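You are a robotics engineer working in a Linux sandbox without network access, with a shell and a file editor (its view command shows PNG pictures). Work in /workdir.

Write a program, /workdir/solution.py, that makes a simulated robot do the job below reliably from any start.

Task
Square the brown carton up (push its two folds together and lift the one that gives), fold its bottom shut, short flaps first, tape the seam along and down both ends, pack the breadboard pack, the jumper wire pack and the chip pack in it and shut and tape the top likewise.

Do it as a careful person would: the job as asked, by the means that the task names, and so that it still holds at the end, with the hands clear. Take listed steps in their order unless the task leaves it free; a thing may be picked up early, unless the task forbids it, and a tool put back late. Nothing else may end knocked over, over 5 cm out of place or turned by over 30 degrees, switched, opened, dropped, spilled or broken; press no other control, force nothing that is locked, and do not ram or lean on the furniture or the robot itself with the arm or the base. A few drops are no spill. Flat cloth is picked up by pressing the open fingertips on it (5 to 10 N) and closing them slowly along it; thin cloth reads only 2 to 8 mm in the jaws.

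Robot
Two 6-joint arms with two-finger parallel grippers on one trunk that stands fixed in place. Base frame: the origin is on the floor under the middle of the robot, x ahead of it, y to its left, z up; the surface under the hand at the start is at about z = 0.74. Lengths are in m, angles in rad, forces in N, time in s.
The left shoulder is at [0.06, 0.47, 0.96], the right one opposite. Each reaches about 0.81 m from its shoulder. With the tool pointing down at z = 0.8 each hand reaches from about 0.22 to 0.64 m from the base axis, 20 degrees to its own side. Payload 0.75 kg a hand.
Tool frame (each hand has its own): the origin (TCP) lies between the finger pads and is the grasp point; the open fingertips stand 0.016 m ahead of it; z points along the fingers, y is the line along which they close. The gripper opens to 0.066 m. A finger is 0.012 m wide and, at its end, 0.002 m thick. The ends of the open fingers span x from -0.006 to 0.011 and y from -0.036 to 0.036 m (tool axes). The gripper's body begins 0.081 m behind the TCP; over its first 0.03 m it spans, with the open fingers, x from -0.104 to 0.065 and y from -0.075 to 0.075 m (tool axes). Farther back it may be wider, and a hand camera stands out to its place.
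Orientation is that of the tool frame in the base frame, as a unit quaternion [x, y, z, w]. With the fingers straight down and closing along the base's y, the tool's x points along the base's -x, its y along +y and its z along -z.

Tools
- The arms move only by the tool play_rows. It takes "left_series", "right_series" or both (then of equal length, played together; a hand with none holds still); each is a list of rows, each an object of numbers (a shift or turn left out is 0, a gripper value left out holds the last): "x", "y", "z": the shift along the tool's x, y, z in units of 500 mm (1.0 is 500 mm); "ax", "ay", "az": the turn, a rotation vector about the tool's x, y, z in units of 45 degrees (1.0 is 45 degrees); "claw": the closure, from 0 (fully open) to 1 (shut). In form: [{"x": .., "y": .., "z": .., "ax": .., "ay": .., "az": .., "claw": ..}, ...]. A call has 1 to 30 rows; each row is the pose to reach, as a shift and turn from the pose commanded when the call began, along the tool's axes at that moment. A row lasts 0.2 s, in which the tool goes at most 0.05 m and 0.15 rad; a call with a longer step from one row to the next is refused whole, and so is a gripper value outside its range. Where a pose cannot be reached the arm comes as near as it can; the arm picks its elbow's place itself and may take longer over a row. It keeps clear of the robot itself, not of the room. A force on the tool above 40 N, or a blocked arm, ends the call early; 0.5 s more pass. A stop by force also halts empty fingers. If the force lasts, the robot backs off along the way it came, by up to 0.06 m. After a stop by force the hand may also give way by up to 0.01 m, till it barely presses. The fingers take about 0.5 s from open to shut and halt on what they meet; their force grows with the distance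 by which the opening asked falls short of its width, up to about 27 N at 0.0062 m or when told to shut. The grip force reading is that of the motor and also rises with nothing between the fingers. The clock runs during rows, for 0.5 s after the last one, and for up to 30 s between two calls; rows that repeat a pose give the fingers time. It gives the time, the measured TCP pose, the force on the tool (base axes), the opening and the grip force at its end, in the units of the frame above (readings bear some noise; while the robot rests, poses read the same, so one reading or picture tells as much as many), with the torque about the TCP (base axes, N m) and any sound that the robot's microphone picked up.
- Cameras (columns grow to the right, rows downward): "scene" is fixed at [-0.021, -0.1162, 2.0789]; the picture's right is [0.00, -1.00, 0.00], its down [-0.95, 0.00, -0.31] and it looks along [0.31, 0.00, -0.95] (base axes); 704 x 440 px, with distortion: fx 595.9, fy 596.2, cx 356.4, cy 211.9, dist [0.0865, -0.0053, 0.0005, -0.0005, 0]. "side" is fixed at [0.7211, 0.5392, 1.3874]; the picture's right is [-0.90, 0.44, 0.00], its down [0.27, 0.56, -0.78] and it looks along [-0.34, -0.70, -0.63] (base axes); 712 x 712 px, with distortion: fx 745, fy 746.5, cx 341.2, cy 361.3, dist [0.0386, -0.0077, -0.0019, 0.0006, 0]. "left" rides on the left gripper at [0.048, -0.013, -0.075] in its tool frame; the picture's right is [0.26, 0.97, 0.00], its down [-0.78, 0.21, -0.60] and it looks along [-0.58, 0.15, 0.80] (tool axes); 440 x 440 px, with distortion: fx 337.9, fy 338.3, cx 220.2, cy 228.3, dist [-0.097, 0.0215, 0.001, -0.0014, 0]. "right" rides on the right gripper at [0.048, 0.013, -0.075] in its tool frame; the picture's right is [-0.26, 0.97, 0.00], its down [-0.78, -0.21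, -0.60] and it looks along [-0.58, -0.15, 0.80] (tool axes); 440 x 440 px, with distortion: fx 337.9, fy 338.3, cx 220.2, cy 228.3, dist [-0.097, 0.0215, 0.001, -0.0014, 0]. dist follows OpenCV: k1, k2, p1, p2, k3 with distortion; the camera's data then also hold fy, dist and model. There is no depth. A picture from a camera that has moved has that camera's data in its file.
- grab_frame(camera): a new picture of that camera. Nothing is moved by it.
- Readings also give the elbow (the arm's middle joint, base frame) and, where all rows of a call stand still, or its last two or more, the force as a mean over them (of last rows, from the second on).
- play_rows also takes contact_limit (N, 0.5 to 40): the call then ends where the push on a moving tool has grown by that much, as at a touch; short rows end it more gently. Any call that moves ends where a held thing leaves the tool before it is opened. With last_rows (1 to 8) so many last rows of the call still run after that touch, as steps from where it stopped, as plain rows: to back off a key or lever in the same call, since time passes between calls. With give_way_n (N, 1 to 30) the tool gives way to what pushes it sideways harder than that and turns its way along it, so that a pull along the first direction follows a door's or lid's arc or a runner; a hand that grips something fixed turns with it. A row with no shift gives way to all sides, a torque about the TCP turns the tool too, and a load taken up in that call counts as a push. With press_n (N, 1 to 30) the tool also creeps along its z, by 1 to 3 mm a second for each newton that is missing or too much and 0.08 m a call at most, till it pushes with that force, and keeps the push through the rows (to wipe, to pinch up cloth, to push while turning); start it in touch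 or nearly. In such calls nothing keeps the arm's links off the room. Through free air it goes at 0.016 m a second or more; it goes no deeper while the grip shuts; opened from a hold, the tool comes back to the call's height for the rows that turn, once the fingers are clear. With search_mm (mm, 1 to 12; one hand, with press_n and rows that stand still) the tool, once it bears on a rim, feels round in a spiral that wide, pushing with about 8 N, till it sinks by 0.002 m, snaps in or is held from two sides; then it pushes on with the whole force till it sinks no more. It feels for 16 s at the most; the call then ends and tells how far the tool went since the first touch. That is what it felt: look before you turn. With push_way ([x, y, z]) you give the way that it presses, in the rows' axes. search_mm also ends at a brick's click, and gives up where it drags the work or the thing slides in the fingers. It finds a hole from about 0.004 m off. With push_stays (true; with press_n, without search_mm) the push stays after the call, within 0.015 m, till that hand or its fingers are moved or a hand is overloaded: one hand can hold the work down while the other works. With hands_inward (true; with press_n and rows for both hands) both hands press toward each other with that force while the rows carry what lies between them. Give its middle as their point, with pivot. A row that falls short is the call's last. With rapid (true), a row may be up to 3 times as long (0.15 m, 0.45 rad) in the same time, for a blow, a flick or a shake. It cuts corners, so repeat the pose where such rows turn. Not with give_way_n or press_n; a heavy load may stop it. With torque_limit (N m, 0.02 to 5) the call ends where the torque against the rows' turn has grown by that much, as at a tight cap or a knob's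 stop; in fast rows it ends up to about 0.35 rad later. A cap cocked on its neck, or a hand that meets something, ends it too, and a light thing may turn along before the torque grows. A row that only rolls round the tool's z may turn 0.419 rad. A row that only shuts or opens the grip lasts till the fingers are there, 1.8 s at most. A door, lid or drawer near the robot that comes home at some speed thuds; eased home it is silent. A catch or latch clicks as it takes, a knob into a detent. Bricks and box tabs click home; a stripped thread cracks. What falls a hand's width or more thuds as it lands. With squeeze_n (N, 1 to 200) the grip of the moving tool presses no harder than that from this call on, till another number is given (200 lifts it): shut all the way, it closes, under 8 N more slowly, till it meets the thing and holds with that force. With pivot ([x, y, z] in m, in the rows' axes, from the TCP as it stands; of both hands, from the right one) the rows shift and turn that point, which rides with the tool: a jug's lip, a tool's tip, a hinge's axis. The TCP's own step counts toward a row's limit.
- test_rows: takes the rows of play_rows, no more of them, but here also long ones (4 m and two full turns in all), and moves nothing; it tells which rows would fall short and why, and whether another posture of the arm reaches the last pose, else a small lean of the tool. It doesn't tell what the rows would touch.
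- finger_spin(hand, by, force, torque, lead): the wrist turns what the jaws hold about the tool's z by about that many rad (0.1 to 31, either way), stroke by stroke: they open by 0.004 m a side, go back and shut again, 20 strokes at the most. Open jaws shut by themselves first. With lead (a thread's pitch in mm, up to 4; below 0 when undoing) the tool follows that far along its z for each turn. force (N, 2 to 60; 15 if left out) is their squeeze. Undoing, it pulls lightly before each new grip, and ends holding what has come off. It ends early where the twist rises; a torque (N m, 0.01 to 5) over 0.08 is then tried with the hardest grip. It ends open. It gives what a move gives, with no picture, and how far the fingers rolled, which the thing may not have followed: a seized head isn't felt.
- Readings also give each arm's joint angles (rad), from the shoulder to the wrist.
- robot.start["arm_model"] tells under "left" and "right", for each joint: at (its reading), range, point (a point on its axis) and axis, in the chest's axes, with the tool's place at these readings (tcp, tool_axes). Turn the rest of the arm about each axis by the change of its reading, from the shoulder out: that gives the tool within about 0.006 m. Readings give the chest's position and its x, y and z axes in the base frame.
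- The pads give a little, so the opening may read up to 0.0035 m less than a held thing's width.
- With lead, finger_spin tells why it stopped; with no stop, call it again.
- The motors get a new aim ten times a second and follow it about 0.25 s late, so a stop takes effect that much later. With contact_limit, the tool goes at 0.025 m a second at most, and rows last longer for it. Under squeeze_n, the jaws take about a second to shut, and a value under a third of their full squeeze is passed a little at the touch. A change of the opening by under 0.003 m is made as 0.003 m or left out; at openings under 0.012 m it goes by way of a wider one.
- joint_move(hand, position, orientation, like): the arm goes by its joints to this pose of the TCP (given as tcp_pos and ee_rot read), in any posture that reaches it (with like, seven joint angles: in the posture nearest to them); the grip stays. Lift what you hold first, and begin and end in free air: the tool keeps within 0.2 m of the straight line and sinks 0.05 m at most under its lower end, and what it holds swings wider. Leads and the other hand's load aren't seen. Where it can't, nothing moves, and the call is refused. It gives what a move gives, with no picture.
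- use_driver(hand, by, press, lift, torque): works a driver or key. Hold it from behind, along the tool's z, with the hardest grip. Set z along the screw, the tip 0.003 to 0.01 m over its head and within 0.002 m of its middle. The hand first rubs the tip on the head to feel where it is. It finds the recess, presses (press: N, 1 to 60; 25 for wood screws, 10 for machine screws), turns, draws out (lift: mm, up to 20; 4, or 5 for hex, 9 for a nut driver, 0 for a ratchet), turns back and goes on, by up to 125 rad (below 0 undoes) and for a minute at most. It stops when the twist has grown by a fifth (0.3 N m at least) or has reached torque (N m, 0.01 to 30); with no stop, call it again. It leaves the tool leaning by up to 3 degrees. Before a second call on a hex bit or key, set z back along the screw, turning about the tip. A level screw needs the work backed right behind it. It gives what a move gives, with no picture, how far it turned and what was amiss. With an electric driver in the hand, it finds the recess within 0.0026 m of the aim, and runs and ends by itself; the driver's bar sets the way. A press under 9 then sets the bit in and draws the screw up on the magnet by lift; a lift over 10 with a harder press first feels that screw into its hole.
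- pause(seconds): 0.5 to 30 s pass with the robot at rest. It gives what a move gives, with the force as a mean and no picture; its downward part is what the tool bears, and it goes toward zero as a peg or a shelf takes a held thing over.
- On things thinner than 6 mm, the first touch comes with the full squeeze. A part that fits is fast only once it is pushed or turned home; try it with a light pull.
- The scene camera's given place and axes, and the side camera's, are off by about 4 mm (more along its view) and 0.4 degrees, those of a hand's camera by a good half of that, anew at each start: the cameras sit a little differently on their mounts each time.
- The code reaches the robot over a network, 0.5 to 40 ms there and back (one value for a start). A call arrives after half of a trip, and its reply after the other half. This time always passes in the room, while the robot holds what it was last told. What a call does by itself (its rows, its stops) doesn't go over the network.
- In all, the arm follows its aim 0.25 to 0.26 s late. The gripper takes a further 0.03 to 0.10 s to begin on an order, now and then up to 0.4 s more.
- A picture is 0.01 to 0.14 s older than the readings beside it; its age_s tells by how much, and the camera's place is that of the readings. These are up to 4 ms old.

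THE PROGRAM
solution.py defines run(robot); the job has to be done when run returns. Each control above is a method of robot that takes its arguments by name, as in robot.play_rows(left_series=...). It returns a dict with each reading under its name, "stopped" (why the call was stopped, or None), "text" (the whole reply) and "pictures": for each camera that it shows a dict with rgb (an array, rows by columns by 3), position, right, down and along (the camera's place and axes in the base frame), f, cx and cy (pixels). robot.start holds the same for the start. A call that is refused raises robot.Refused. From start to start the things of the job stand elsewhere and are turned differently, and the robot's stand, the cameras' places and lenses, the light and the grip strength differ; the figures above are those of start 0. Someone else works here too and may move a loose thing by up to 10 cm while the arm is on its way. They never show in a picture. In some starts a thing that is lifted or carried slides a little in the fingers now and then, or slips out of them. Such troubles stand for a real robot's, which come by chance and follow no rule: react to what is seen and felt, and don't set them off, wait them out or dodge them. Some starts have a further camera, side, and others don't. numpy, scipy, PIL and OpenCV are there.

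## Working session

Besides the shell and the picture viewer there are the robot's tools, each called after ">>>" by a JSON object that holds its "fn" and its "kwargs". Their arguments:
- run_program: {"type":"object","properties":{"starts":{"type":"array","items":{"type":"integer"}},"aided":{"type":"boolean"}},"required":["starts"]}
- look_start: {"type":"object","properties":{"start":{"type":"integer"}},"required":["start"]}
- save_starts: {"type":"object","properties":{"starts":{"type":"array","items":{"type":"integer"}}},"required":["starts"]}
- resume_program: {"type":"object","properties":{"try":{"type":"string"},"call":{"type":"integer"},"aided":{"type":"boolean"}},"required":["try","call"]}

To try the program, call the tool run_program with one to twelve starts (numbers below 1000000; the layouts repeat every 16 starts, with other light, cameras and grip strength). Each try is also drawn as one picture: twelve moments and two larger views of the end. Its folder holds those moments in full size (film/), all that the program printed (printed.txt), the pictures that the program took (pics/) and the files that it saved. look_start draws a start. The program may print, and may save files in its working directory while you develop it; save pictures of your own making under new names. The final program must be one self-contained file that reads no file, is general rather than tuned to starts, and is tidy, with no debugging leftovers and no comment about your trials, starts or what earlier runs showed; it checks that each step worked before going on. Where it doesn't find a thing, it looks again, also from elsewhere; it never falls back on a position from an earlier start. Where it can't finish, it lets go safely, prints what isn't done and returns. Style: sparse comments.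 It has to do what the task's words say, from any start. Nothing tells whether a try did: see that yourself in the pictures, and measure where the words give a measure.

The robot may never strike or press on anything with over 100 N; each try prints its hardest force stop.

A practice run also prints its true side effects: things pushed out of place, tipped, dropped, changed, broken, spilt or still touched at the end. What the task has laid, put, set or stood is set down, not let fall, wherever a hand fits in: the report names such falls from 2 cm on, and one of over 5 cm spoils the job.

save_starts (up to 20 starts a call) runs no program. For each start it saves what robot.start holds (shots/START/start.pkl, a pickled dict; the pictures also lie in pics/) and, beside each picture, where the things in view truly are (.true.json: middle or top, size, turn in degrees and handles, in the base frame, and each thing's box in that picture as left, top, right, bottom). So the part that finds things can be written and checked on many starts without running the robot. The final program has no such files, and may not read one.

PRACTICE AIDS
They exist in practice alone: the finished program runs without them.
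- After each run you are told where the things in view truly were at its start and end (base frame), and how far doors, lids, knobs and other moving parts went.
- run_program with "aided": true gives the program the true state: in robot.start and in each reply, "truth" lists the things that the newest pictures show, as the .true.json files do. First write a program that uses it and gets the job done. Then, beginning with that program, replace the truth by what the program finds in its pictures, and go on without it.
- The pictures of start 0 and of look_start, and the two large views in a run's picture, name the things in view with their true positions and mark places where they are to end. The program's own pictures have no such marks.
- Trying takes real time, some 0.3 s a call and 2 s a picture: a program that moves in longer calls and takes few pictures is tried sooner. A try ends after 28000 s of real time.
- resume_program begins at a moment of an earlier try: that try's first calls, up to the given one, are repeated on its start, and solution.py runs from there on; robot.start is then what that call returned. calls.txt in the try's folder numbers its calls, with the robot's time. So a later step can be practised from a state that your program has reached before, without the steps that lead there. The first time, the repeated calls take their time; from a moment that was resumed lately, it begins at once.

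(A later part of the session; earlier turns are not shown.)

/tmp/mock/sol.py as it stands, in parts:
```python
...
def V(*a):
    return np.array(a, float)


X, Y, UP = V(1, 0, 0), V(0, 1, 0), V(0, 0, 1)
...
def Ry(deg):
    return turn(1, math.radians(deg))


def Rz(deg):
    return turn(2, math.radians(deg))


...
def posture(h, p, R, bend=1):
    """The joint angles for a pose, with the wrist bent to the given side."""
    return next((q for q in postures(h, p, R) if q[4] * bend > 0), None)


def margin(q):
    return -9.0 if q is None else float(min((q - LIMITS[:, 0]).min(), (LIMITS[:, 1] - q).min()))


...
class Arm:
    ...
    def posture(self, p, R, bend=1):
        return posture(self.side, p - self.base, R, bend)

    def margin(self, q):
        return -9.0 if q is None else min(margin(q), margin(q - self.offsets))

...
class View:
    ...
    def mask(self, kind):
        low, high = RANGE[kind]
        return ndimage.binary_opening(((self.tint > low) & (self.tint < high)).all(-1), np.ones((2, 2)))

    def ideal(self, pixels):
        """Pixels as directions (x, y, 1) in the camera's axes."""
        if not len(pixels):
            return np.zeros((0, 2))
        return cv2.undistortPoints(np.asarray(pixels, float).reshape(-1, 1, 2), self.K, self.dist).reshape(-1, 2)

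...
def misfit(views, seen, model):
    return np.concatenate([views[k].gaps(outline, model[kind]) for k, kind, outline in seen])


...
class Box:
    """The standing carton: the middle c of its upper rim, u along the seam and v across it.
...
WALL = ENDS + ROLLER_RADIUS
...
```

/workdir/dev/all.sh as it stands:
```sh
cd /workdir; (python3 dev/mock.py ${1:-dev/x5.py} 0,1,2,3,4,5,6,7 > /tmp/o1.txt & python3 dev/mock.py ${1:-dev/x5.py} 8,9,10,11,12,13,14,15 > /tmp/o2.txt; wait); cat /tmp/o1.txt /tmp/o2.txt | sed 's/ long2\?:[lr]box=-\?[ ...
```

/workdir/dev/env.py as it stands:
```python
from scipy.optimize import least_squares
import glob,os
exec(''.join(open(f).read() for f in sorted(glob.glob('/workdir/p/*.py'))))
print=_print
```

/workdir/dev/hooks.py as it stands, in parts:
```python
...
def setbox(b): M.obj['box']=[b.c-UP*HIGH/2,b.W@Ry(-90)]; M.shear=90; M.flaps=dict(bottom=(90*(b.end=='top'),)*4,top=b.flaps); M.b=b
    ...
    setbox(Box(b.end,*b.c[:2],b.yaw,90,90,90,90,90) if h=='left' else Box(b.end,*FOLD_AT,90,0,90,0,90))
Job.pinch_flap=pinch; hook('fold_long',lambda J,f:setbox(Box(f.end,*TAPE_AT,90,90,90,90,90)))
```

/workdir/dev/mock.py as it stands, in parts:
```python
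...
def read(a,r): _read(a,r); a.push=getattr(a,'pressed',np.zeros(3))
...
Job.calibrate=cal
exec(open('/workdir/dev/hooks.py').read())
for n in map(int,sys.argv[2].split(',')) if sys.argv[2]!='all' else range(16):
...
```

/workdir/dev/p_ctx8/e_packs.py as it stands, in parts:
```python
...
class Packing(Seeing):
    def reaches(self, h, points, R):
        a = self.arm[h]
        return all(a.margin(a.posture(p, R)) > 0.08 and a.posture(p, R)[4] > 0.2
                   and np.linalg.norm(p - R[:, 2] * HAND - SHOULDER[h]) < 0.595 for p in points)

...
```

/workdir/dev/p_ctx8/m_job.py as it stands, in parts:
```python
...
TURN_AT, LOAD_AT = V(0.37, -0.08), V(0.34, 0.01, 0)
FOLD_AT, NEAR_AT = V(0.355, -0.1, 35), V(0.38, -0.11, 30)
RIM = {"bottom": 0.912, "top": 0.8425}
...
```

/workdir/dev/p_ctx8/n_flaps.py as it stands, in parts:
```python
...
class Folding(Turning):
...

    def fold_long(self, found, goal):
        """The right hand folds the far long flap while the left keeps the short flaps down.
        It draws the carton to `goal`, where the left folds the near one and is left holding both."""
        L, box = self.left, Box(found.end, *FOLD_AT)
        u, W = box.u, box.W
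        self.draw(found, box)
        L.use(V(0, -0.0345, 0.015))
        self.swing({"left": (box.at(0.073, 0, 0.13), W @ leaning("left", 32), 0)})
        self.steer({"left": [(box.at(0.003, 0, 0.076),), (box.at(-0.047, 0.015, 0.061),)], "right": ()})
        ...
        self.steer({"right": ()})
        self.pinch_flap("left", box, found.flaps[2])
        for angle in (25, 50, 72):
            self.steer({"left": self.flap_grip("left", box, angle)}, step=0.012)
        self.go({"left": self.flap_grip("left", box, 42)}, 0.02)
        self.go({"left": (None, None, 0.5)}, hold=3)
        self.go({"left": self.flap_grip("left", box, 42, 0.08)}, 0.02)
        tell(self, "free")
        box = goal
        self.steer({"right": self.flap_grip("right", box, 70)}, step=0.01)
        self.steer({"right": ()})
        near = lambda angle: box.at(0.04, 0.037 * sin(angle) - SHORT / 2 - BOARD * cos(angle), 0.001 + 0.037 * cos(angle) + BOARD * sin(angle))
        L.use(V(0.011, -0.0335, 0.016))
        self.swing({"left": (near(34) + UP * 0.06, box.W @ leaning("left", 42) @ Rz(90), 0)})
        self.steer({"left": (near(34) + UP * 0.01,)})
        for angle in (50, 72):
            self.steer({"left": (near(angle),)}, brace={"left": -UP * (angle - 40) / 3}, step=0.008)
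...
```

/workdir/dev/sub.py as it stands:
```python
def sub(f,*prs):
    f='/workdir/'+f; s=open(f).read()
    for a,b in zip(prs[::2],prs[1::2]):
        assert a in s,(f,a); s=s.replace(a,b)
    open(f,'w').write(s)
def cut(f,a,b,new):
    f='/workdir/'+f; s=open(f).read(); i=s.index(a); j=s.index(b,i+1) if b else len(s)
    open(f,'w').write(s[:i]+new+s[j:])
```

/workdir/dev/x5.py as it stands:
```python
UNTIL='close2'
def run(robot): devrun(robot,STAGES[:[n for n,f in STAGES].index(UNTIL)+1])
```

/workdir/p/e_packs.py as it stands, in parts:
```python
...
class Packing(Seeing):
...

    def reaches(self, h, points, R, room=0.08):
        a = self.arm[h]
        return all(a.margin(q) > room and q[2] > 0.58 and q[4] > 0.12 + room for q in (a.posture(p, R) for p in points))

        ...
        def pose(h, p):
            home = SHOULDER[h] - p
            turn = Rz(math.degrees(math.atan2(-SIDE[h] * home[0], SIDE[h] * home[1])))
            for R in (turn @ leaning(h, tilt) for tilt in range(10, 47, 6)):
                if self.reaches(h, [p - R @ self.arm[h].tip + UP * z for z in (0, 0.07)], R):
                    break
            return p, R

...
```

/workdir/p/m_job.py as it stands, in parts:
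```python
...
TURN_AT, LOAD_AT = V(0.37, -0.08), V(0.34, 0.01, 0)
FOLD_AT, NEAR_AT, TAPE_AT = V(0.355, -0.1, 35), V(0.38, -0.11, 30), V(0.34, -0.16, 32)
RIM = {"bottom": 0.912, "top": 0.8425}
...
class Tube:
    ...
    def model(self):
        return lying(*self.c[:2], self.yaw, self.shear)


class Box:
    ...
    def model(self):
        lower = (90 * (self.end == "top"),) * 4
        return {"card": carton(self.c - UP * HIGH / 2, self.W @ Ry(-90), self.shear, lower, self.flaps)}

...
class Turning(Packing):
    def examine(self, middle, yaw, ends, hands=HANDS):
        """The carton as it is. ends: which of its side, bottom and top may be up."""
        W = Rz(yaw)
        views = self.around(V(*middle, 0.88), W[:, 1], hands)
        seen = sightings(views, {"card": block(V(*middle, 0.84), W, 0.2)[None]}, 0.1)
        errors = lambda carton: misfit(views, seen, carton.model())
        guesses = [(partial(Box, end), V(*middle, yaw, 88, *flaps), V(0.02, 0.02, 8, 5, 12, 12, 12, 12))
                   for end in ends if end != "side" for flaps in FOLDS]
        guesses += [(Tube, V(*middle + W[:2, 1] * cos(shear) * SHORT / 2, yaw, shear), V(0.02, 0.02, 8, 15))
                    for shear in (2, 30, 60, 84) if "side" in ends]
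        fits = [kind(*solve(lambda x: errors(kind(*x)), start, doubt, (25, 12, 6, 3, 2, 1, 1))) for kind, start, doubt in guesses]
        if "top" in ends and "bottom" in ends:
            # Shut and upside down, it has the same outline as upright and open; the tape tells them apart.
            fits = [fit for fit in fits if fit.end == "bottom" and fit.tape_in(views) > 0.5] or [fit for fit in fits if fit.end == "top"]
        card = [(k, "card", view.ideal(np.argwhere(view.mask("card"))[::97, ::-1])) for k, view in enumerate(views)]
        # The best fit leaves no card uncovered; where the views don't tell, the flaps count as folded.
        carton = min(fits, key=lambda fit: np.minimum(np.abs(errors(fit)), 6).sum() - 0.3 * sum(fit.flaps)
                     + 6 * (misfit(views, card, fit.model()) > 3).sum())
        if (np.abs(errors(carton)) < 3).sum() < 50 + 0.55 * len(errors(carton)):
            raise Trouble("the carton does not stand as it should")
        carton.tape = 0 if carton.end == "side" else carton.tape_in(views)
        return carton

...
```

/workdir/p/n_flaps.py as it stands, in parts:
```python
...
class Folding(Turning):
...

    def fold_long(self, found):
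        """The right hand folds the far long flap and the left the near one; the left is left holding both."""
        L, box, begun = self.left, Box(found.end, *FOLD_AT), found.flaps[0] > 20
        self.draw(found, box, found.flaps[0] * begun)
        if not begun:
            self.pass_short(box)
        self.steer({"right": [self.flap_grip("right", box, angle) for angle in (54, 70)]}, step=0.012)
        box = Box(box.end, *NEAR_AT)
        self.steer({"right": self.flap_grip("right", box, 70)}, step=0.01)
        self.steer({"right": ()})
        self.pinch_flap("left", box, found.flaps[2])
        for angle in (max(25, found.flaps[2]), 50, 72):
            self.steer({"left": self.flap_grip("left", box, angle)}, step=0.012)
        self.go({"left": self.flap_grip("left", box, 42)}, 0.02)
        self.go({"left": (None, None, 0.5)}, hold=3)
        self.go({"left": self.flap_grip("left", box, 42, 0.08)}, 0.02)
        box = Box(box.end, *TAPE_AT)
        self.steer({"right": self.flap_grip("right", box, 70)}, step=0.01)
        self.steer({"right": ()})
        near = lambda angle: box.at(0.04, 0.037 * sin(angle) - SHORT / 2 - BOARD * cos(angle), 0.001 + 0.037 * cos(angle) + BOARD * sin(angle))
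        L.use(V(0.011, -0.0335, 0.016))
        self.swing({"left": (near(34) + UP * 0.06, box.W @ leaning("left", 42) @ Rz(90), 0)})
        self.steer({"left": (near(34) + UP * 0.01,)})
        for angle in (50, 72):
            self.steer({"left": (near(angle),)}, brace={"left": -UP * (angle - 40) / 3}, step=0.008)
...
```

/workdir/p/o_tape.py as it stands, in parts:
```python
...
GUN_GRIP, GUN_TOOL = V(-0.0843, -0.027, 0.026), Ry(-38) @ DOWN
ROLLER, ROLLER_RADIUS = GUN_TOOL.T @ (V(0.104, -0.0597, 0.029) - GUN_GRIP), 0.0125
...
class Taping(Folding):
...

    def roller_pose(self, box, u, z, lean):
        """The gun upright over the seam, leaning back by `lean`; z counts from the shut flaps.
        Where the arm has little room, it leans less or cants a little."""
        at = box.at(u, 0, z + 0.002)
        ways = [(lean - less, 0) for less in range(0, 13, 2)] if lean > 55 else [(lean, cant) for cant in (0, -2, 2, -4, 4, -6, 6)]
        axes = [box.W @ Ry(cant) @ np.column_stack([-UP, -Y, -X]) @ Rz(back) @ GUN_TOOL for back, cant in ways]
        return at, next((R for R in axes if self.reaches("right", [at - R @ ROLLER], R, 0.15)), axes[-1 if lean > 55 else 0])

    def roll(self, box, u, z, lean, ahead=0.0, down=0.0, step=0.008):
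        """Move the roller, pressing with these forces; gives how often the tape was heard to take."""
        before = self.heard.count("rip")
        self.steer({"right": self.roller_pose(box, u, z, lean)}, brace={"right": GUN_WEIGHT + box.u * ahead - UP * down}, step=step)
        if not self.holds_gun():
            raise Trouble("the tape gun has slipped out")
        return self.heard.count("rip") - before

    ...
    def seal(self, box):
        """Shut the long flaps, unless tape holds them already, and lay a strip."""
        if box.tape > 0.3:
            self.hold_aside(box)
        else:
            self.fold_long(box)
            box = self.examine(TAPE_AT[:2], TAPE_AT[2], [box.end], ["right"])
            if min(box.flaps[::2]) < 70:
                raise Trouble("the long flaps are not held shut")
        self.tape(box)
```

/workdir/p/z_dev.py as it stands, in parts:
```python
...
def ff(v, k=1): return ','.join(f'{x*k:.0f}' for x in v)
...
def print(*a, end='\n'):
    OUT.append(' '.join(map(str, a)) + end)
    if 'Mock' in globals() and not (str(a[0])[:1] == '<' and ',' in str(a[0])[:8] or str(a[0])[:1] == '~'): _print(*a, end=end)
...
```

```bash
cd /workdir && cat > /tmp/e.py <<'E'
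exec(open('dev/sub.py').read())
sub('p/e_packs.py','def reaches(self, h, points, R, room=0.08):','def reaches(self, h, points, R):','a.margin(q) > room and q[2] > 0.58 and q[4] > 0.12 + room for','a.margin(q) > 0.08 and q[2] > 0.58 and q[4] > 0.2 for')
cut('p/o_tape.py','        axes = [box.W','    def roll(','''        for back, cant in ways:
            R = box.W @ Ry(cant) @ np.column_stack([-UP, -Y, -X]) @ Rz(back) @ GUN_TOOL
            q = self.right.posture(at - R @ ROLLER, R)
            if self.right.margin(q) > 0.15 and q[2] > 0.58 and q[4] > 0.27 and q[5] < 0:
                break
        return at, R

''')
sub('p/o_tape.py','(0, -2, 2, -4, 4, -6, 6)]','(0, -2, 2, -4, 4, -6, 6, -8, 8, 0)]')
cut('p/m_job.py','        card = [(k','        if (np.abs(errors(carton))','''        card, ground = ([(k, "card", view.ideal(np.argwhere(sum(map(view.mask, kinds)))[::97, ::-1])) for k, view in enumerate(views)]
                        for kinds in (["card"], ["table", "bench"]))

        def cost(fit):
            """Where the views don't tell, the flaps count as folded."""
            wrong = (misfit(views, card, fit.model()) > 3).sum() + (misfit(views, ground, fit.model()) < -3).sum()
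            return np.minimum(np.abs(errors(fit)), 6).sum() + 6 * wrong - 0.3 * sum(fit.flaps)

        carton = min(fits, key=cost); DBG(fits, cost, errors)
''')
open('p/z_dev.py','a').write('''def DBG(fits, cost, errors):
    f = sorted(fits, key=cost); print('   ', *[f"{ff(x.flaps) or int(x.shear)}:{cost(x):.0f}" for x in f[:4]], f'n{len(errors(f[0]))} {(np.abs(errors(f[0])) < 3).mean():.2f}')
''')
E
python3 /tmp/e.py; (python3 dev/mock.py dev/x5.py 15 v fast | grep -v '^<p' | cut -c1-250 | tail -42 | grep -v == | paste - - > /tmp/o1.txt &  python3 dev/mock.py dev/x5.py 0,2 | cut -c1-400; wait); cat /tmp/o1.txt
```

```text
0 t=631 calls 380 pics 74 !!@230 the right arm cannot reach [ 0.406 -0.26   1.057] [('seal', 1457), ('tape', 1423), ('roll', 1394), ('order', 213)] !!@298 the right arm cannot reach [ 0.406 -0.26   1.057] [('seal', 1457), ('tape', 1423), ('roll', 1394), ('order', 213)] !!@366 the right arm cannot reach [ 0.406 -0.26   1.057] [('seal', 1457), ('tape', 1423), ('roll', 1394), ('order', 213)] !!@434 t
2 t=637 calls 368 pics 73 !!@221 the right arm cannot reach [ 0.406 -0.26   1.056] [('seal', 1457), ('tape', 1423), ('roll', 1394), ('order', 213)] !!@288 the right arm cannot reach [ 0.406 -0.26   1.056] [('seal', 1457), ('tape', 1423), ('roll', 1394), ('order', 213)] !!@355 the right arm cannot reach [ 0.406 -0.26   1.056] [('seal', 1457), ('tape', 1423), ('roll', 1394), ('order', 213)] !!@422 t
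drag 1 50	drag breadboard pack
drag 2 74	    83:184 68:2756 57:3823 25:6695 n741 1.00
[side] 340,-45 y-0 s84  T0.00 err False <@132> 	    -0,-0,-0,0:198 -0,-0,-0,94:1092 -0,73,0,0:1130 -0,52,0,94:2008 n706 1.00
[bottom] 342,-80 y0 s90 -0,-0,-0,0 T0.00 err False <@159> 	    -0,74,-0,74:141 -0,74,-0,0:619 -0,-10,-0,74:990 -0,-8,-0,1:1430 n761 1.00
[bottom] 342,-80 y0 s90 -0,74,-0,74 T0.00 err False <@178> 	    92,90,90,90:-1 39,80,35,80:181 39,75,-0,75:270 -6,79,-0,70:644 n515 1.00
[bottom] 340,-160 y32 s90 92,90,90,90 T0.00 err False <@217> 	    88,90,90,90:93 41,75,13,75:367 40,81,32,80:371 -5,79,13,70:1122 n722 1.00
[bottom] 340,-160 y32 s90 88,90,90,90 T1.00 err False <@272> 	    90,90,90,90:100 25,80,21,80:276 24,75,-27,75:1481 2,70,-25,70:2170 n778 1.00
[bottom] 370,-80 y0 s90 90,90,90,90 T1.00 err False <@293> 	    -0,-0,-0,0:178 -0,-0,-0,70:564 -0,70,-0,0:918 -0,80,-0,80:1299 n817 1.00
[top] 370,-80 y0 s90 -0,-0,-0,0 T0.00 err False <@327> 	    -0,-0,-0,-1:156 -0,-0,-0,70:563 -0,70,-0,-1:989 -0,80,-0,80:1391 n757 1.00
[top] 340,10 y0 s90 -0,-0,-0,-1 T0.00 err False <@348> 	    -0,-0,-0,-1:156 -0,-0,-0,70:605 -0,70,-0,-1:959 -0,80,-0,80:1403 n757 1.00
[top] 340,10 y0 s90 -0,-0,-0,-1 T0.00 err False <@371> 	    -0,-0,-0,-1:156 -0,-0,-0,70:545 -0,70,-0,-1:965 -0,80,-0,80:1349 n757 1.00
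[top] 340,10 y0 s90 -0,-0,-0,-1 T0.00 err False <@394> 	    -0,-0,-0,-1:156 -0,-0,-0,70:557 -0,70,-0,-1:941 -0,80,-0,80:1337 n757 1.00
[top] 340,10 y0 s90 -0,-0,-0,-1 T0.00 err False <@417> 	    -0,70,-0,4:129 -0,75,-0,75:148 -0,70,-0,70:151 -0,-4,-0,4:821 n775 1.00
[top] 340,10 y-0 s90 -0,70,-0,4 T0.00 err False <@436> 	    -0,70,-0,4:129 -0,75,-0,75:148 -0,70,-0,70:151 -0,-4,-0,4:821 n775 1.00
[top] 340,10 y-0 s90 -0,70,-0,4 T0.00 err False <@455> 	    -0,70,-0,4:129 -0,75,-0,75:148 -0,70,-0,70:151 -0,-4,-0,4:821 n775 1.00
[top] 340,10 y-0 s90 -0,70,-0,4 T0.00 err False <@474> 	    -0,70,-0,4:129 -0,75,-0,75:148 -0,70,-0,70:151 -0,-4,-0,4:821 n775 1.00
[top] 340,10 y-0 s90 -0,70,-0,4 T0.00 err False <@493> 	EXC Trouble('the short flaps do not stay down') [('<lambda>', 1653), ('fold', 1530), ('until', 1501)] call 493
	
```

```bash
cd /workdir && cat > /tmp/e.py <<'E'
exec(open('dev/sub.py').read())
cut('p/m_job.py','        card, ground = ','        carton = min(fits','''        card, other = ([(k, "card", view.ideal(np.argwhere((view.mask("card") | view.mask("roll")) == wanted)[::97, ::-1]))
                        for k, view in enumerate(views)] for wanted in (True, False))

        def cost(fit):
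            """Where the views don't tell, the flaps count as folded."""
            left_out, taken_in = misfit(views, card, fit.model()) > 3, misfit(views, other, fit.model()) < -3
            return np.minimum(np.abs(errors(fit)), 6).sum() + 6 * left_out.sum() + 3 * taken_in.sum() - 0.3 * sum(fit.flaps)

''')
E
python3 /tmp/e.py; sed -n 1423p /tmp/mock/sol.py; cat > /tmp/t.py <<'E'
exec(open('/workdir/dev/env.py').read())
def q(box,u,z,lean,cant):
    at=box.at(u,0,z+.002); R = box.W @ Ry(cant) @ np.column_stack([-UP, -Y, -X]) @ Rz(lean) @ GUN_TOOL; a=posture('right',at-R@ROLLER,R); return np.round(a[3:],2)
for end in ('bottom','top'):
  for x,y,yaw in [(0.34,-0.16,32),(0.36,-0.17,32)]:
    b=Box(end,x,y,yaw)
    for p in ((-WALL-.045,0.05,30),(-WALL-.03,-0.049,18),(-WALL,-0.048,10),(-WALL,-0.01,14),(-WALL,0.022,18),(-.096,0.0125,16),(-.045,0.0125,14)): print(end,x,np.round(p,3),*[q(b,*p,c) for c in (-5,0,5)])
E
python3 /tmp/t.py
```

```text
        self.roll(box, -WALL - 0.008, -0.048, 11)
bottom 0.34 [-0.161  0.05  30.   ] [-0.95  0.78 -2.58] [-0.82  0.83 -2.74] [-0.7   0.89 -2.87]
bottom 0.34 [-0.146 -0.049 18.   ] [-0.99  0.38 -2.36] [-0.74  0.45 -2.62] [-0.57  0.54 -2.81]
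bottom 0.34 [-0.116 -0.048 10.   ] [-0.64  0.31 -2.61] [-0.44  0.41 -2.82] [-0.33  0.52 -2.94]
bottom 0.34 [-0.116 -0.01  14.   ] [-0.7   0.49 -2.6 ] [-0.54  0.58 -2.77] [-0.43  0.67 -2.89]
bottom 0.34 [-0.116  0.022 18.   ] [-0.76  0.64 -2.58] [-0.62  0.72 -2.74] [-0.51  0.8  -2.86]
bottom 0.34 [-0.096  0.012 16.   ] [-0.79  0.64 -2.5 ] [-0.64  0.71 -2.67] [-0.52  0.79 -2.8 ]
bottom 0.34 [-0.045  0.012 14.   ] [-0.87  0.74 -2.32] [-0.72  0.78 -2.5 ] [-0.59  0.85 -2.64]
bottom 0.36 [-0.161  0.05  30.   ] [-0.9   0.7  -2.65] [-0.77  0.77 -2.81] [-0.66  0.85 -2.94]
bottom 0.36 [-0.146 -0.049 18.   ] [-0.9   0.31 -2.49] [-0.64  0.4  -2.76] [-0.49  0.51 -2.92]
bottom 0.36 [-0.116 -0.048 10.   ] [-0.44  0.26 -2.85] [-0.3   0.38 -3.  ] [-0.23  0.5  -3.07]
bottom 0.36 [-0.116 -0.01  14.   ] [-0.58  0.43 -2.74] [-0.44  0.54 -2.9 ] [-0.35  0.64 -3.  ]
bottom 0.36 [-0.116  0.022 18.   ] [-0.68  0.58 -2.7 ] [-0.54  0.67 -2.84] [-0.45  0.77 -2.95]
bottom 0.36 [-0.096  0.012 16.   ] [-0.71  0.57 -2.61] [-0.56  0.66 -2.77] [-0.46  0.75 -2.89]
bottom 0.36 [-0.045  0.012 14.   ] [-0.82  0.67 -2.41] [-0.66  0.73 -2.59] [-0.53  0.81 -2.72]
top 0.34 [-0.161  0.05  30.   ] [-1.2   0.66 -2.25] [-1.02  0.68 -2.46] [-0.86  0.73 -2.64]
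top 0.34 [-0.146 -0.049 18.   ] [-1.76  0.32 -1.54] [-1.32  0.31 -2.01] [-0.93  0.35 -2.41]
top 0.34 [-0.116 -0.048 10.   ] [-1.73  0.19 -1.5 ] [-1.    0.2  -2.24] [-0.59  0.29 -2.66]
top 0.34 [-0.116 -0.01  14.   ] [-1.19  0.33 -2.06] [-0.85  0.38 -2.42] [-0.62  0.46 -2.66]
top 0.34 [-0.116  0.022 18.   ] [-1.07  0.49 -2.21] [-0.84  0.53 -2.46] [-0.67  0.6  -2.66]
top 0.34 [-0.096  0.012 16.   ] [-1.12  0.49 -2.12] [-0.87  0.53 -2.38] [-0.68  0.59 -2.59]
top 0.34 [-0.045  0.012 14.   ] [-1.14  0.6  -1.98] [-0.93  0.62 -2.22] [-0.74  0.67 -2.43]
top 0.36 [-0.161  0.05  30.   ] [-1.19  0.58 -2.3 ] [-0.99  0.61 -2.52] [-0.83  0.67 -2.71]
top 0.36 [-0.146 -0.049 18.   ] [-1.88  0.26 -1.47] [-1.3   0.25 -2.07] [-0.85  0.31 -2.53]
top 0.36 [-0.116 -0.048 10.   ] [-1.91  0.12 -1.37] [-0.81  0.15 -2.47] [-0.43  0.27 -2.86]
top 0.36 [-0.116 -0.01  14.   ] [-1.14  0.26 -2.15] [-0.75  0.33 -2.56] [-0.52  0.43 -2.8 ]
top 0.36 [-0.116  0.022 18.   ] [-1.03  0.41 -2.3 ] [-0.77  0.48 -2.57] [-0.6   0.56 -2.76]
top 0.36 [-0.096  0.012 16.   ] [-1.08  0.41 -2.2 ] [-0.81  0.47 -2.48] [-0.62  0.55 -2.69]
top 0.36 [-0.045  0.012 14.   ] [-1.12  0.53 -2.05] [-0.88  0.56 -2.31] [-0.69  0.62 -2.52]
```

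```bash
cd /workdir && cat > /tmp/e.py <<'E'
exec(open('dev/sub.py').read())
cut('p/o_tape.py','    def roller_pose','    def roll(','''    def roller_room(self, box, u, z, lean, cant=0):
        """The gun upright over the seam, leaning back by `lean`; z counts from the shut flaps.
        Gives the room that the joints have there, and the pose."""
        at, R = box.at(u, 0, z + 0.002), box.W @ Ry(cant) @ np.column_stack([-UP, -Y, -X]) @ Rz(lean) @ GUN_TOOL
        q = self.right.posture(at - R @ ROLLER, R)
        return -9 if q is None else min(self.right.margin(q), q[2] - 0.43, q[4] - 0.12, -q[5]), (at, R)

    def roller_pose(self, box, u, z, lean):
        """Where the arm has little room, the gun leans less or cants a little."""
        ways = [(lean - less, 0) for less in range(0, 13, 2)] if lean > 55 else [(lean, cant) for cant in (0, -2, 2, -4, 4, -6, 6)]
        return max((self.roller_room(box, u, z, *way) for way in ways), key=lambda found: min(found[0], 0.15))[1]

    def tape_place(self, end):
        """Where the carton has to stand for the right arm to get at both end walls."""

        def room(place):
            x, y, yaw = place
            return min(self.roller_room(Box(end, x, y, yaw), -WALL, -0.048, 10)[0],
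                       self.roller_room(Box(end, x, y, yaw - 2), WALL, -0.052, 64)[0], 0.2)

        return Box(end, *max(product((0.34, 0.33), (-0.12, -0.13, -0.14, -0.15, -0.16), range(27, 41)), key=room))

''')
sub('p/o_tape.py','''            self.fold_long(box)
            box = self.examine(TAPE_AT[:2], TAPE_AT[2], [box.end], ["right"])''','''            goal = self.tape_place(box.end)
            self.fold_long(box, goal)
            box = self.examine(goal.c[:2], goal.yaw, [box.end], ["right"])''')
sub('p/n_flaps.py','def fold_long(self, found):','def fold_long(self, found, goal):','box = Box(box.end, *TAPE_AT)','box = goal','''the left the near one; the left is left holding both."""''','''the left the near one.
        The carton is drawn to `goal`, where the left hand goes on holding both."""''')
sub('p/m_job.py','FOLD_AT, NEAR_AT, TAPE_AT = V(0.355, -0.1, 35), V(0.38, -0.11, 30), V(0.34, -0.16, 32)','FOLD_AT, NEAR_AT = V(0.355, -0.1, 35), V(0.38, -0.11, 30)')
sub('dev/hooks.py',"lambda J,f:setbox(Box(f.end,*TAPE_AT,90,90,90,90,90))","lambda J,f,g:(setbox(Box(f.end,*g.c[:2],g.yaw,90,90,90,90,90)),print('Not',ff(g.c[:2],1e3),g.yaw))")
E
python3 /tmp/e.py; sh dev/all.sh
```

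```text
0 t=724  Not 340,-120 33 Not 330,-160 27 load2:lbox=-2@360
1 t=733  Not 340,-150 33 Not 330,-160 31 clear_table:ljump=-60@39 load2:lbox=-2@361
2 t=721  Not 340,-150 28 Not 330,-160 27 load2:lbox=-2@350
3 t=722  Not 340,-150 28 Not 330,-160 27 load2:lbox=-2@351
4 t=700  Not 340,-140 36 Not 340,-160 33 flip:rgun=4@309 load2:lbox=-2@352
5 t=714  Not 330,-160 31 Not 330,-160 31 load2:lbox=-2@349
6 t=721  Not 340,-120 34 Not 330,-160 28 clear_table:lplatform=-6@43 load2:lbox=-2@361
7 t=708  Not 340,-140 36 Not 340,-160 33 load2:lbox=-2@350
8 t=727  Not 340,-150 33 Not 330,-160 31 load2:lbox=-2@370
9 t=714  Not 340,-150 28 Not 330,-160 27 load2:lbox=-2@349
10 t=705  Not 340,-120 34 Not 330,-160 28 clear_table:lplatform=7@18 load2:lbox=-2@352
11 t=697  Not 340,-120 34 Not 330,-160 28 clear_table:lplatform=6@31 square:rgun=-0@69 flip:rgun=3@285 load2:lbox=-2@352 tape2:llean=-4@489
12 t=717  Not 340,-150 33 Not 330,-160 31 load2:lbox=-2@358
13 t=724  Not 330,-160 31 Not 330,-160 31 load2:lbox=-2@350
14 t=706  Not 340,-150 28 Not 330,-160 27 load2:lbox=-2@350
15 t=747  Not 340,-150 33 Not 330,-160 31 clear_table:lplatform=8@19 load2:lbox=-2@360
```

```bash
cd /workdir && ./mk dev/x5.py
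```

```text
(no output)
```

>>> {"fn": "run_program", "kwargs": {"starts": [16,17,18,19], "aided": true}}

```text
start 16: the program ran to its end; ended at 506 s after 353 calls; force stops 0; side effects: kit carton back bottom is still touched; kit carton front bottom is still touched; picture: runs/064_start16/film.png
truly, at the start (base frame, m): brown carton middle [0.324, -0.124, 0.742], turned -102.0 degrees; breadboard pack middle [0.595, 0.119, 0.75], turned -38.0 degrees; brown carton inside top [0.28, -0.115, 0.813], turned -102.0 degrees; jumper wire pack middle [0.418, 0.076, 0.753], turned 91.0 degrees; chip pack middle [0.516, -0.049, 0.752], turned 68.0 degrees; brown carton back top flap middle [0.379, -0.279, 0.751], turned to 0.0 degrees (shut 90.0, open 0.0); brown carton back wall middle [0.295, -0.261, 0.751], turned to 178.0 degrees (shut 90.0, open 0.0); brown carton front top flap middle [0.408, -0.142, 0.742], turned to 0.0 degrees (shut 90.0, open 0.0); red tape gun middle [0.428, -0.483, 0.769], turned 2.0 degrees; brown carton left top flap middle [0.411, -0.112, 0.748], turned to 0.0 degrees (shut 90.0, open 0.0); brown carton back bottom flap middle [0.21, -0.243, 0.751], turned to 0.0 degrees (shut 90.0, open 0.0); brown carton left bottom flap middle [0.25, -0.077, 0.748], turned to 0.0 degrees (shut 90.0, open 0.0); brown carton left wall middle [0.33, -0.094, 0.748], turned to 2.0 degrees (shut 90.0, open 0.0); brown carton front bottom flap middle [0.24, -0.106, 0.742], turned to 0.0 degrees (shut 90.0, open 0.0); carton leaflet middle [0.781, -0.237, 0.873], turned -96.0 degrees
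truly, at the end (base frame, m): brown carton middle [0.279, -0.168, 0.861], turned -55.0 degrees; breadboard pack middle [0.373, 0.563, 0.81], turned 0.0 degrees; brown carton inside top [0.338, -0.126, 0.906], turned -55.0 degrees; jumper wire pack middle [0.375, 0.476, 0.813], turned -180.0 degrees; chip pack middle [0.375, 0.391, 0.812], turned -180.0 degrees; brown carton left bottom flap middle [0.299, -0.069, 0.908], turned to 90.0 degrees (shut 90.0, open 0.0); brown carton back bottom flap middle [0.365, -0.101, 0.912], turned to 89.8 degrees (shut 90.0, open 0.0); brown carton front bottom flap middle [0.309, -0.147, 0.912], turned to 90.3 degrees (shut 90.0, open 0.0); brown carton left wall middle [0.278, -0.041, 0.861], turned to 92.0 degrees (shut 90.0, open 0.0); brown carton back wall middle [0.394, -0.081, 0.861], turned to 88.0 degrees (shut 90.0, open 0.0); brown carton right bottom flap middle [0.374, -0.179, 0.908], turned to 90.0 degrees (shut 90.0, open 0.0); brown carton left top flap middle [0.278, -0.041, 0.779], turned to -0.0 degrees (shut 90.0, open 0.0); brown carton right wall middle [0.395, -0.207, 0.861], turned to 92.0 degrees (shut 90.0, open 0.0); brown carton back top flap middle [0.391, -0.083, 0.775], turned to 6.0 degrees (shut 90.0, open 0.0); brown carton front top flap middle [0.277, -0.169, 0.775], turned to -3.8 degrees (shut 90.0, open 0.0); brown carton right top flap middle [0.395, -0.208, 0.779], turned to 0.0 degrees (shut 90.0, open 0.0)
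truly, parts that move: brown carton back top flap turns from 90 (shut) to 0 (open) degrees: 0 at the start, -1.2 to 6 on the way, 6 at the end; brown carton back wall turns from 90 (shut) to 0 (open) degrees: 178 at the start, 45 to 178 on the way, 88 at the end; brown carton front top flap turns from 90 (shut) to 0 (open) degrees: 0 at the start, -3.8 to 7.1 on the way, -3.8 at the end; brown carton left top flap turns from 90 (shut) to 0 (open) degrees: 0 at the start, 0 to 0 on the way, -0 at the end; brown carton back bottom flap turns from 90 (shut) to 0 (open) degrees: 0 at the start, -0.3 to 90.3 on the way, 89.8 at the end; brown carton left bottom flap turns from 90 (shut) to 0 (open) degrees: 0 at the start, 0 to 130.7 on the way, 90 at the end; brown carton left wall turns from 90 (shut) to 0 (open) degrees: 2 at the start, 2 to 135 on the way, 92 at the end; brown carton front bottom flap turns from 90 (shut) to 0 (open) degrees: 0 at the start, -1 to 90.3 on the way, 90.3 at the end
!!@274 a move was stopped: stopped in row 6 (right hand): the held thing left the tool; the commanded pose is now the measured one [('seal', 1469), ('
!!@300 the flap is not in the fingers [('seal', 1465), ('fold_long', 1295), ('pinch_flap', 1264)]
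EXC IndexError('list index out of range') [('<lambda>', 1665), ('close', 1545), ('until', 1509), ('attempt', 1501), ('seal', 1469), ('tape', 1431), ('

start 17: the program ran to its end; ended at 899 s after 692 calls; force stops 0; side effects: none; picture: runs/064_start17/film.png
truly, at the start (base frame, m): brown carton middle [0.415, -0.155, 0.742], turned -73.0 degrees; breadboard pack middle [0.439, 0.085, 0.75], turned 136.0 degrees; brown carton inside top [0.373, -0.168, 0.813], turned -73.0 degrees; jumper wire pack middle [0.254, -0.019, 0.753], turned 93.0 degrees; chip pack middle [0.602, 0.032, 0.752], turned -34.0 degrees; brown carton back bottom flap middle [0.374, -0.314, 0.751], turned to 0.0 degrees (shut 90.0, open 0.0); brown carton back wall middle [0.457, -0.288, 0.751], turned to 178.0 degrees (shut 90.0, open 0.0); brown carton front bottom flap middle [0.333, -0.18, 0.742], turned to 0.0 degrees (shut 90.0, open 0.0); brown carton left bottom flap middle [0.327, -0.15, 0.748], turned to 0.0 degrees (shut 90.0, open 0.0); brown carton left wall middle [0.406, -0.126, 0.748], turned to 2.0 degrees (shut 90.0, open 0.0); brown carton back top flap middle [0.539, -0.263, 0.751], turned to 0.0 degrees (shut 90.0, open 0.0); brown carton front top flap middle [0.498, -0.129, 0.742], turned to 0.0 degrees (shut 90.0, open 0.0); brown carton left top flap middle [0.485, -0.101, 0.748], turned to 0.0 degrees (shut 90.0, open 0.0); red tape gun middle [0.521, -0.516, 0.769], turned 12.0 degrees; red meter lead middle [0.57, 0.358, 0.806]; black meter lead middle [0.576, 0.356, 0.806]
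truly, at the end (base frame, m): brown carton middle [0.431, 0.008, 0.792], turned -93.0 degrees; breadboard pack middle [0.382, 0.009, 0.754], turned 178.0 degrees; brown carton inside top [0.359, 0.012, 0.748], turned -93.0 degrees; jumper wire pack middle [0.378, 0.477, 0.813], turned -180.0 degrees; chip pack middle [0.377, 0.391, 0.812], turned 1.0 degrees; brown carton left top flap middle [0.364, 0.109, 0.875], turned to 1.4 degrees (shut 90.0, open 0.0); brown carton back top flap middle [0.287, 0.009, 0.879], turned to 0.3 degrees (shut 90.0, open 0.0); brown carton left wall middle [0.364, 0.11, 0.792], turned to 87.4 degrees (shut 90.0, open 0.0); brown carton front top flap middle [0.431, 0.008, 0.879], turned to 0.1 degrees (shut 90.0, open 0.0); brown carton back wall middle [0.287, 0.009, 0.792], turned to 92.6 degrees (shut 90.0, open 0.0); brown carton left bottom flap middle [0.363, 0.075, 0.746], turned to 89.8 degrees (shut 90.0, open 0.0); brown carton right top flap middle [0.354, -0.092, 0.875], turned to 1.3 degrees (shut 90.0, open 0.0); brown carton back bottom flap middle [0.323, 0.007, 0.742], turned to 90.0 degrees (shut 90.0, open 0.0); red meter lead middle [0.57, 0.358, 0.806]; red tape gun middle [0.526, -0.518, 0.769], turned 13.0 degrees; black meter lead middle [0.576, 0.356, 0.806]
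truly, parts that move: brown carton back bottom flap turns from 90 (shut) to 0 (open) degrees: 0 at the start, -0.5 to 90.4 on the way, 90 at the end; brown carton back wall turns from 90 (shut) to 0 (open) degrees: 178 at the start, 45 to 178 on the way, 92.6 at the end; brown carton front bottom flap turns from 90 (shut) to 0 (open) degrees: 0 at the start, -0.9 to 90.3 on the way, 90.1 at the end; brown carton left bottom flap turns from 90 (shut) to 0 (open) degrees: 0 at the start, 0 to 130.8 on the way, 89.8 at the end; brown carton left wall turns from 90 (shut) to 0 (open) degrees: 2 at the start, 2 to 135 on the way, 87.4 at the end; brown carton back top flap turns from 90 (shut) to 0 (open) degrees: 0 at the start, -1 to 3.4 on the way, 0.3 at the end; brown carton front top flap turns from 90 (shut) to 0 (open) degrees: 0 at the start, -0.1 to 6.6 on the way, 0.1 at the end; brown carton left top flap turns from 90 (shut) to 0 (open) degrees: 0 at the start, 0 to 2.7 on the way, 1.4 at the end
!!@88 the fingers came down on the jumper wire pack [('set_aside', 939), ('pick', 877)]
!!@482 the jumper wire pack is not where it was seen [('<lambda>', 1568), ('stow', 955), ('pick', 871)]
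!!@521 the jumper wire pack is not where it was seen [('<lambda>', 1568), ('stow', 955), ('pick', 871)]
!!@560 the jumper wire pack is not where it was seen [('<lambda>', 1568), ('stow', 955), ('pick', 871)]
!!@599 the jumper wire pack is not where it was seen [('<lambda>', 1568), ('stow', 955), ('pick', 871)]
!!@638 the jumper wire pack is not where it was seen [('<lambda>', 1568), ('stow', 955), ('pick', 871)]
!!@677 the jumper wire pack is not where it was seen [('<lambda>', 1568), ('stow', 955), ('pick', 871)]
EXC Trouble('the jumper wire pack is not in the carton') [('<lambda>', 1665), ('load', 1568), ('until', 1513)] call 692

start 18: the program ran to its end; ended at 1105 s after 753 calls; force stops 0; side effects: none; picture: runs/064_start18/film.png
truly, at the start (base frame, m): brown carton middle [0.365, -0.16, 0.742], turned -90.0 degrees; breadboard pack middle [0.525, 0.026, 0.75], turned -21.0 degrees; brown carton inside top [0.32, -0.16, 0.813], turned -90.0 degrees; jumper wire pack middle [0.411, 0.013, 0.753], turned -96.0 degrees; chip pack middle [0.282, -0.017, 0.752], turned -15.0 degrees; brown carton back top flap middle [0.451, -0.3, 0.751], turned to 0.0 degrees (shut 90.0, open 0.0); brown carton back wall middle [0.365, -0.3, 0.751], turned to 178.0 degrees (shut 90.0, open 0.0); red tape gun middle [0.414, -0.511, 0.769], turned 10.0 degrees; brown carton left wall middle [0.365, -0.13, 0.748], turned to 2.0 degrees (shut 90.0, open 0.0); brown carton left bottom flap middle [0.283, -0.13, 0.748], turned to 0.0 degrees (shut 90.0, open 0.0); brown carton back bottom flap middle [0.279, -0.3, 0.751], turned to 0.0 degrees (shut 90.0, open 0.0); brown carton left top flap middle [0.447, -0.13, 0.748], turned to 0.0 degrees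 (shut 90.0, open 0.0); brown carton front bottom flap middle [0.279, -0.16, 0.742], turned to 0.0 degrees (shut 90.0, open 0.0); brown carton front top flap middle [0.451, -0.16, 0.742], turned to 0.0 degrees (shut 90.0, open 0.0); red meter lead middle [0.57, 0.358, 0.806]; black meter lead middle [0.577, 0.356, 0.806]
truly, at the end (base frame, m): brown carton middle [0.39, -0.112, 0.792], turned -62.0 degrees; breadboard pack middle [0.344, -0.14, 0.754], turned 29.0 degrees; brown carton inside top [0.326, -0.145, 0.748], turned -62.0 degrees; jumper wire pack middle [0.332, -0.143, 0.777], turned 28.0 degrees; chip pack middle [0.323, -0.147, 0.802], turned 30.0 degrees; brown carton right top flap middle [0.357, -0.207, 0.839], turned to 90.0 degrees (shut 90.0, open 0.0); brown carton back top flap middle [0.297, -0.167, 0.843], turned to 90.2 degrees (shut 90.0, open 0.0); brown carton right wall middle [0.375, -0.238, 0.792], turned to 87.8 degrees (shut 90.0, open 0.0); red tape gun middle [0.442, -0.525, 0.769], turned 9.0 degrees; brown carton back wall middle [0.265, -0.183, 0.792], turned to 92.2 degrees (shut 90.0, open 0.0); brown carton front top flap middle [0.358, -0.128, 0.843], turned to 90.3 degrees (shut 90.0, open 0.0); red meter lead middle [0.57, 0.358, 0.806]; brown carton left top flap middle [0.298, -0.088, 0.839], turned to 90.0 degrees (shut 90.0, open 0.0); brown carton left wall middle [0.28, -0.057, 0.792], turned to 87.8 degrees (shut 90.0, open 0.0); black meter lead middle [0.577, 0.356, 0.806]; brown carton back bottom flap middle [0.297, -0.167, 0.742], turned to 90.0 degrees (shut 90.0, open 0.0)
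truly, parts that move: brown carton back top flap turns from 90 (shut) to 0 (open) degrees: 0 at the start, -1.4 to 90.3 on the way, 90.2 at the end; brown carton back wall turns from 90 (shut) to 0 (open) degrees: 178 at the start, 45 to 178 on the way, 92.2 at the end; brown carton left wall turns from 90 (shut) to 0 (open) degrees: 2 at the start, 2 to 135 on the way, 87.8 at the end; brown carton left bottom flap turns from 90 (shut) to 0 (open) degrees: 0 at the start, 0 to 134.4 on the way, 89.7 at the end; brown carton back bottom flap turns from 90 (shut) to 0 (open) degrees: 0 at the start, -0.6 to 90.4 on the way, 90 at the end; brown carton left top flap turns from 90 (shut) to 0 (open) degrees: 0 at the start, 0 to 131.8 on the way, 90 at the end; brown carton front bottom flap turns from 90 (shut) to 0 (open) degrees: 0 at the start, -2.7 to 90.3 on the way, 90 at the end; brown carton front top flap turns from 90 (shut) to 0 (open) degrees: 0 at the start, -1.1 to 90.4 on the way, 90.3 at the end
!!@527 the fingers came down on the breadboard pack [('<lambda>', 1568), ('stow', 955), ('pick', 877)]

start 19: the program ran to its end; ended at 1296 s after 863 calls; force stops 0; side effects: none; picture: runs/064_start19/film.png
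truly, at the start (base frame, m): brown carton middle [0.487, -0.042, 0.742], turned -73.0 degrees; breadboard pack middle [0.524, 0.144, 0.75], turned 2.0 degrees; brown carton inside top [0.444, -0.055, 0.813], turned -73.0 degrees; jumper wire pack middle [0.393, 0.122, 0.753], turned 4.0 degrees; chip pack middle [0.311, 0.037, 0.752], turned -98.0 degrees; brown carton left bottom flap middle [0.399, -0.038, 0.748], turned to 0.0 degrees (shut 90.0, open 0.0); brown carton front bottom flap middle [0.404, -0.068, 0.742], turned to 0.0 degrees (shut 90.0, open 0.0); brown carton back bottom flap middle [0.446, -0.201, 0.751], turned to 0.0 degrees (shut 90.0, open 0.0); brown carton left wall middle [0.478, -0.013, 0.748], turned to 2.0 degrees (shut 90.0, open 0.0); brown carton back wall middle [0.529, -0.176, 0.751], turned to 178.0 degrees (shut 90.0, open 0.0); brown carton left top flap middle [0.556, 0.011, 0.748], turned to 0.0 degrees (shut 90.0, open 0.0); brown carton front top flap middle [0.569, -0.016, 0.742], turned to 0.0 degrees (shut 90.0, open 0.0); red meter lead middle [0.57, 0.408, 0.806]; black meter lead middle [0.577, 0.406, 0.806]
truly, at the end (base frame, m): brown carton middle [0.382, -0.085, 0.792], turned -57.0 degrees; breadboard pack middle [0.335, -0.116, 0.753], turned 32.0 degrees; brown carton inside top [0.322, -0.124, 0.748], turned -57.0 degrees; jumper wire pack middle [0.328, -0.115, 0.776], turned 33.0 degrees; chip pack middle [0.32, -0.121, 0.801], turned 35.0 degrees; brown carton right top flap middle [0.359, -0.178, 0.839], turned to 90.0 degrees (shut 90.0, open 0.0); red tape gun middle [0.417, -0.586, 0.769], turned 5.0 degrees; brown carton back top flap middle [0.291, -0.141, 0.843], turned to 89.6 degrees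 (shut 90.0, open 0.0); brown carton right wall middle [0.377, -0.208, 0.792], turned to 91.2 degrees (shut 90.0, open 0.0); brown carton back wall middle [0.261, -0.161, 0.792], turned to 88.8 degrees (shut 90.0, open 0.0); brown carton left top flap middle [0.285, -0.068, 0.839], turned to 90.0 degrees (shut 90.0, open 0.0); brown carton left wall middle [0.266, -0.038, 0.792], turned to 91.2 degrees (shut 90.0, open 0.0); brown carton front top flap middle [0.353, -0.104, 0.843], turned to 90.3 degrees (shut 90.0, open 0.0); red meter lead middle [0.57, 0.408, 0.806]; black meter lead middle [0.577, 0.406, 0.806]
truly, parts that move: brown carton left bottom flap turns from 90 (shut) to 0 (open) degrees: 0 at the start, 0 to 135.5 on the way, 89.7 at the end; brown carton front bottom flap turns from 90 (shut) to 0 (open) degrees: 0 at the start, -1 to 90.3 on the way, 90 at the end; brown carton back bottom flap turns from 90 (shut) to 0 (open) degrees: 0 at the start, -0.7 to 90.4 on the way, 90 at the end; brown carton left wall turns from 90 (shut) to 0 (open) degrees: 2 at the start, 2 to 135 on the way, 91.2 at the end; brown carton back wall turns from 90 (shut) to 0 (open) degrees: 178 at the start, 45 to 178 on the way, 88.8 at the end; brown carton left top flap turns from 90 (shut) to 0 (open) degrees: 0 at the start, 0 to 131.6 on the way, 90 at the end; brown carton front top flap turns from 90 (shut) to 0 (open) degrees: 0 at the start, -3.2 to 90.3 on the way, 90.3 at the end; brown carton back top flap turns from 90 (shut) to 0 (open) degrees: 0 at the start, -0.9 to 90.3 on the way, 89.6 at the end
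!!@465 a move was stopped: stopped in row 4 (left hand): the held thing left the tool; the commanded pose is now the measured one [('<lambda>', 1568),
!!@849 a move was stopped: stopped in row 17 (right hand): the held thing left the tool; the commanded pose is now the measured one [('seal', 1469), (
EXC Trouble('the tape does not cover the seam and both ends') [('<lambda>', 1665), ('close', 1545), ('until', 1513)] call 863
```

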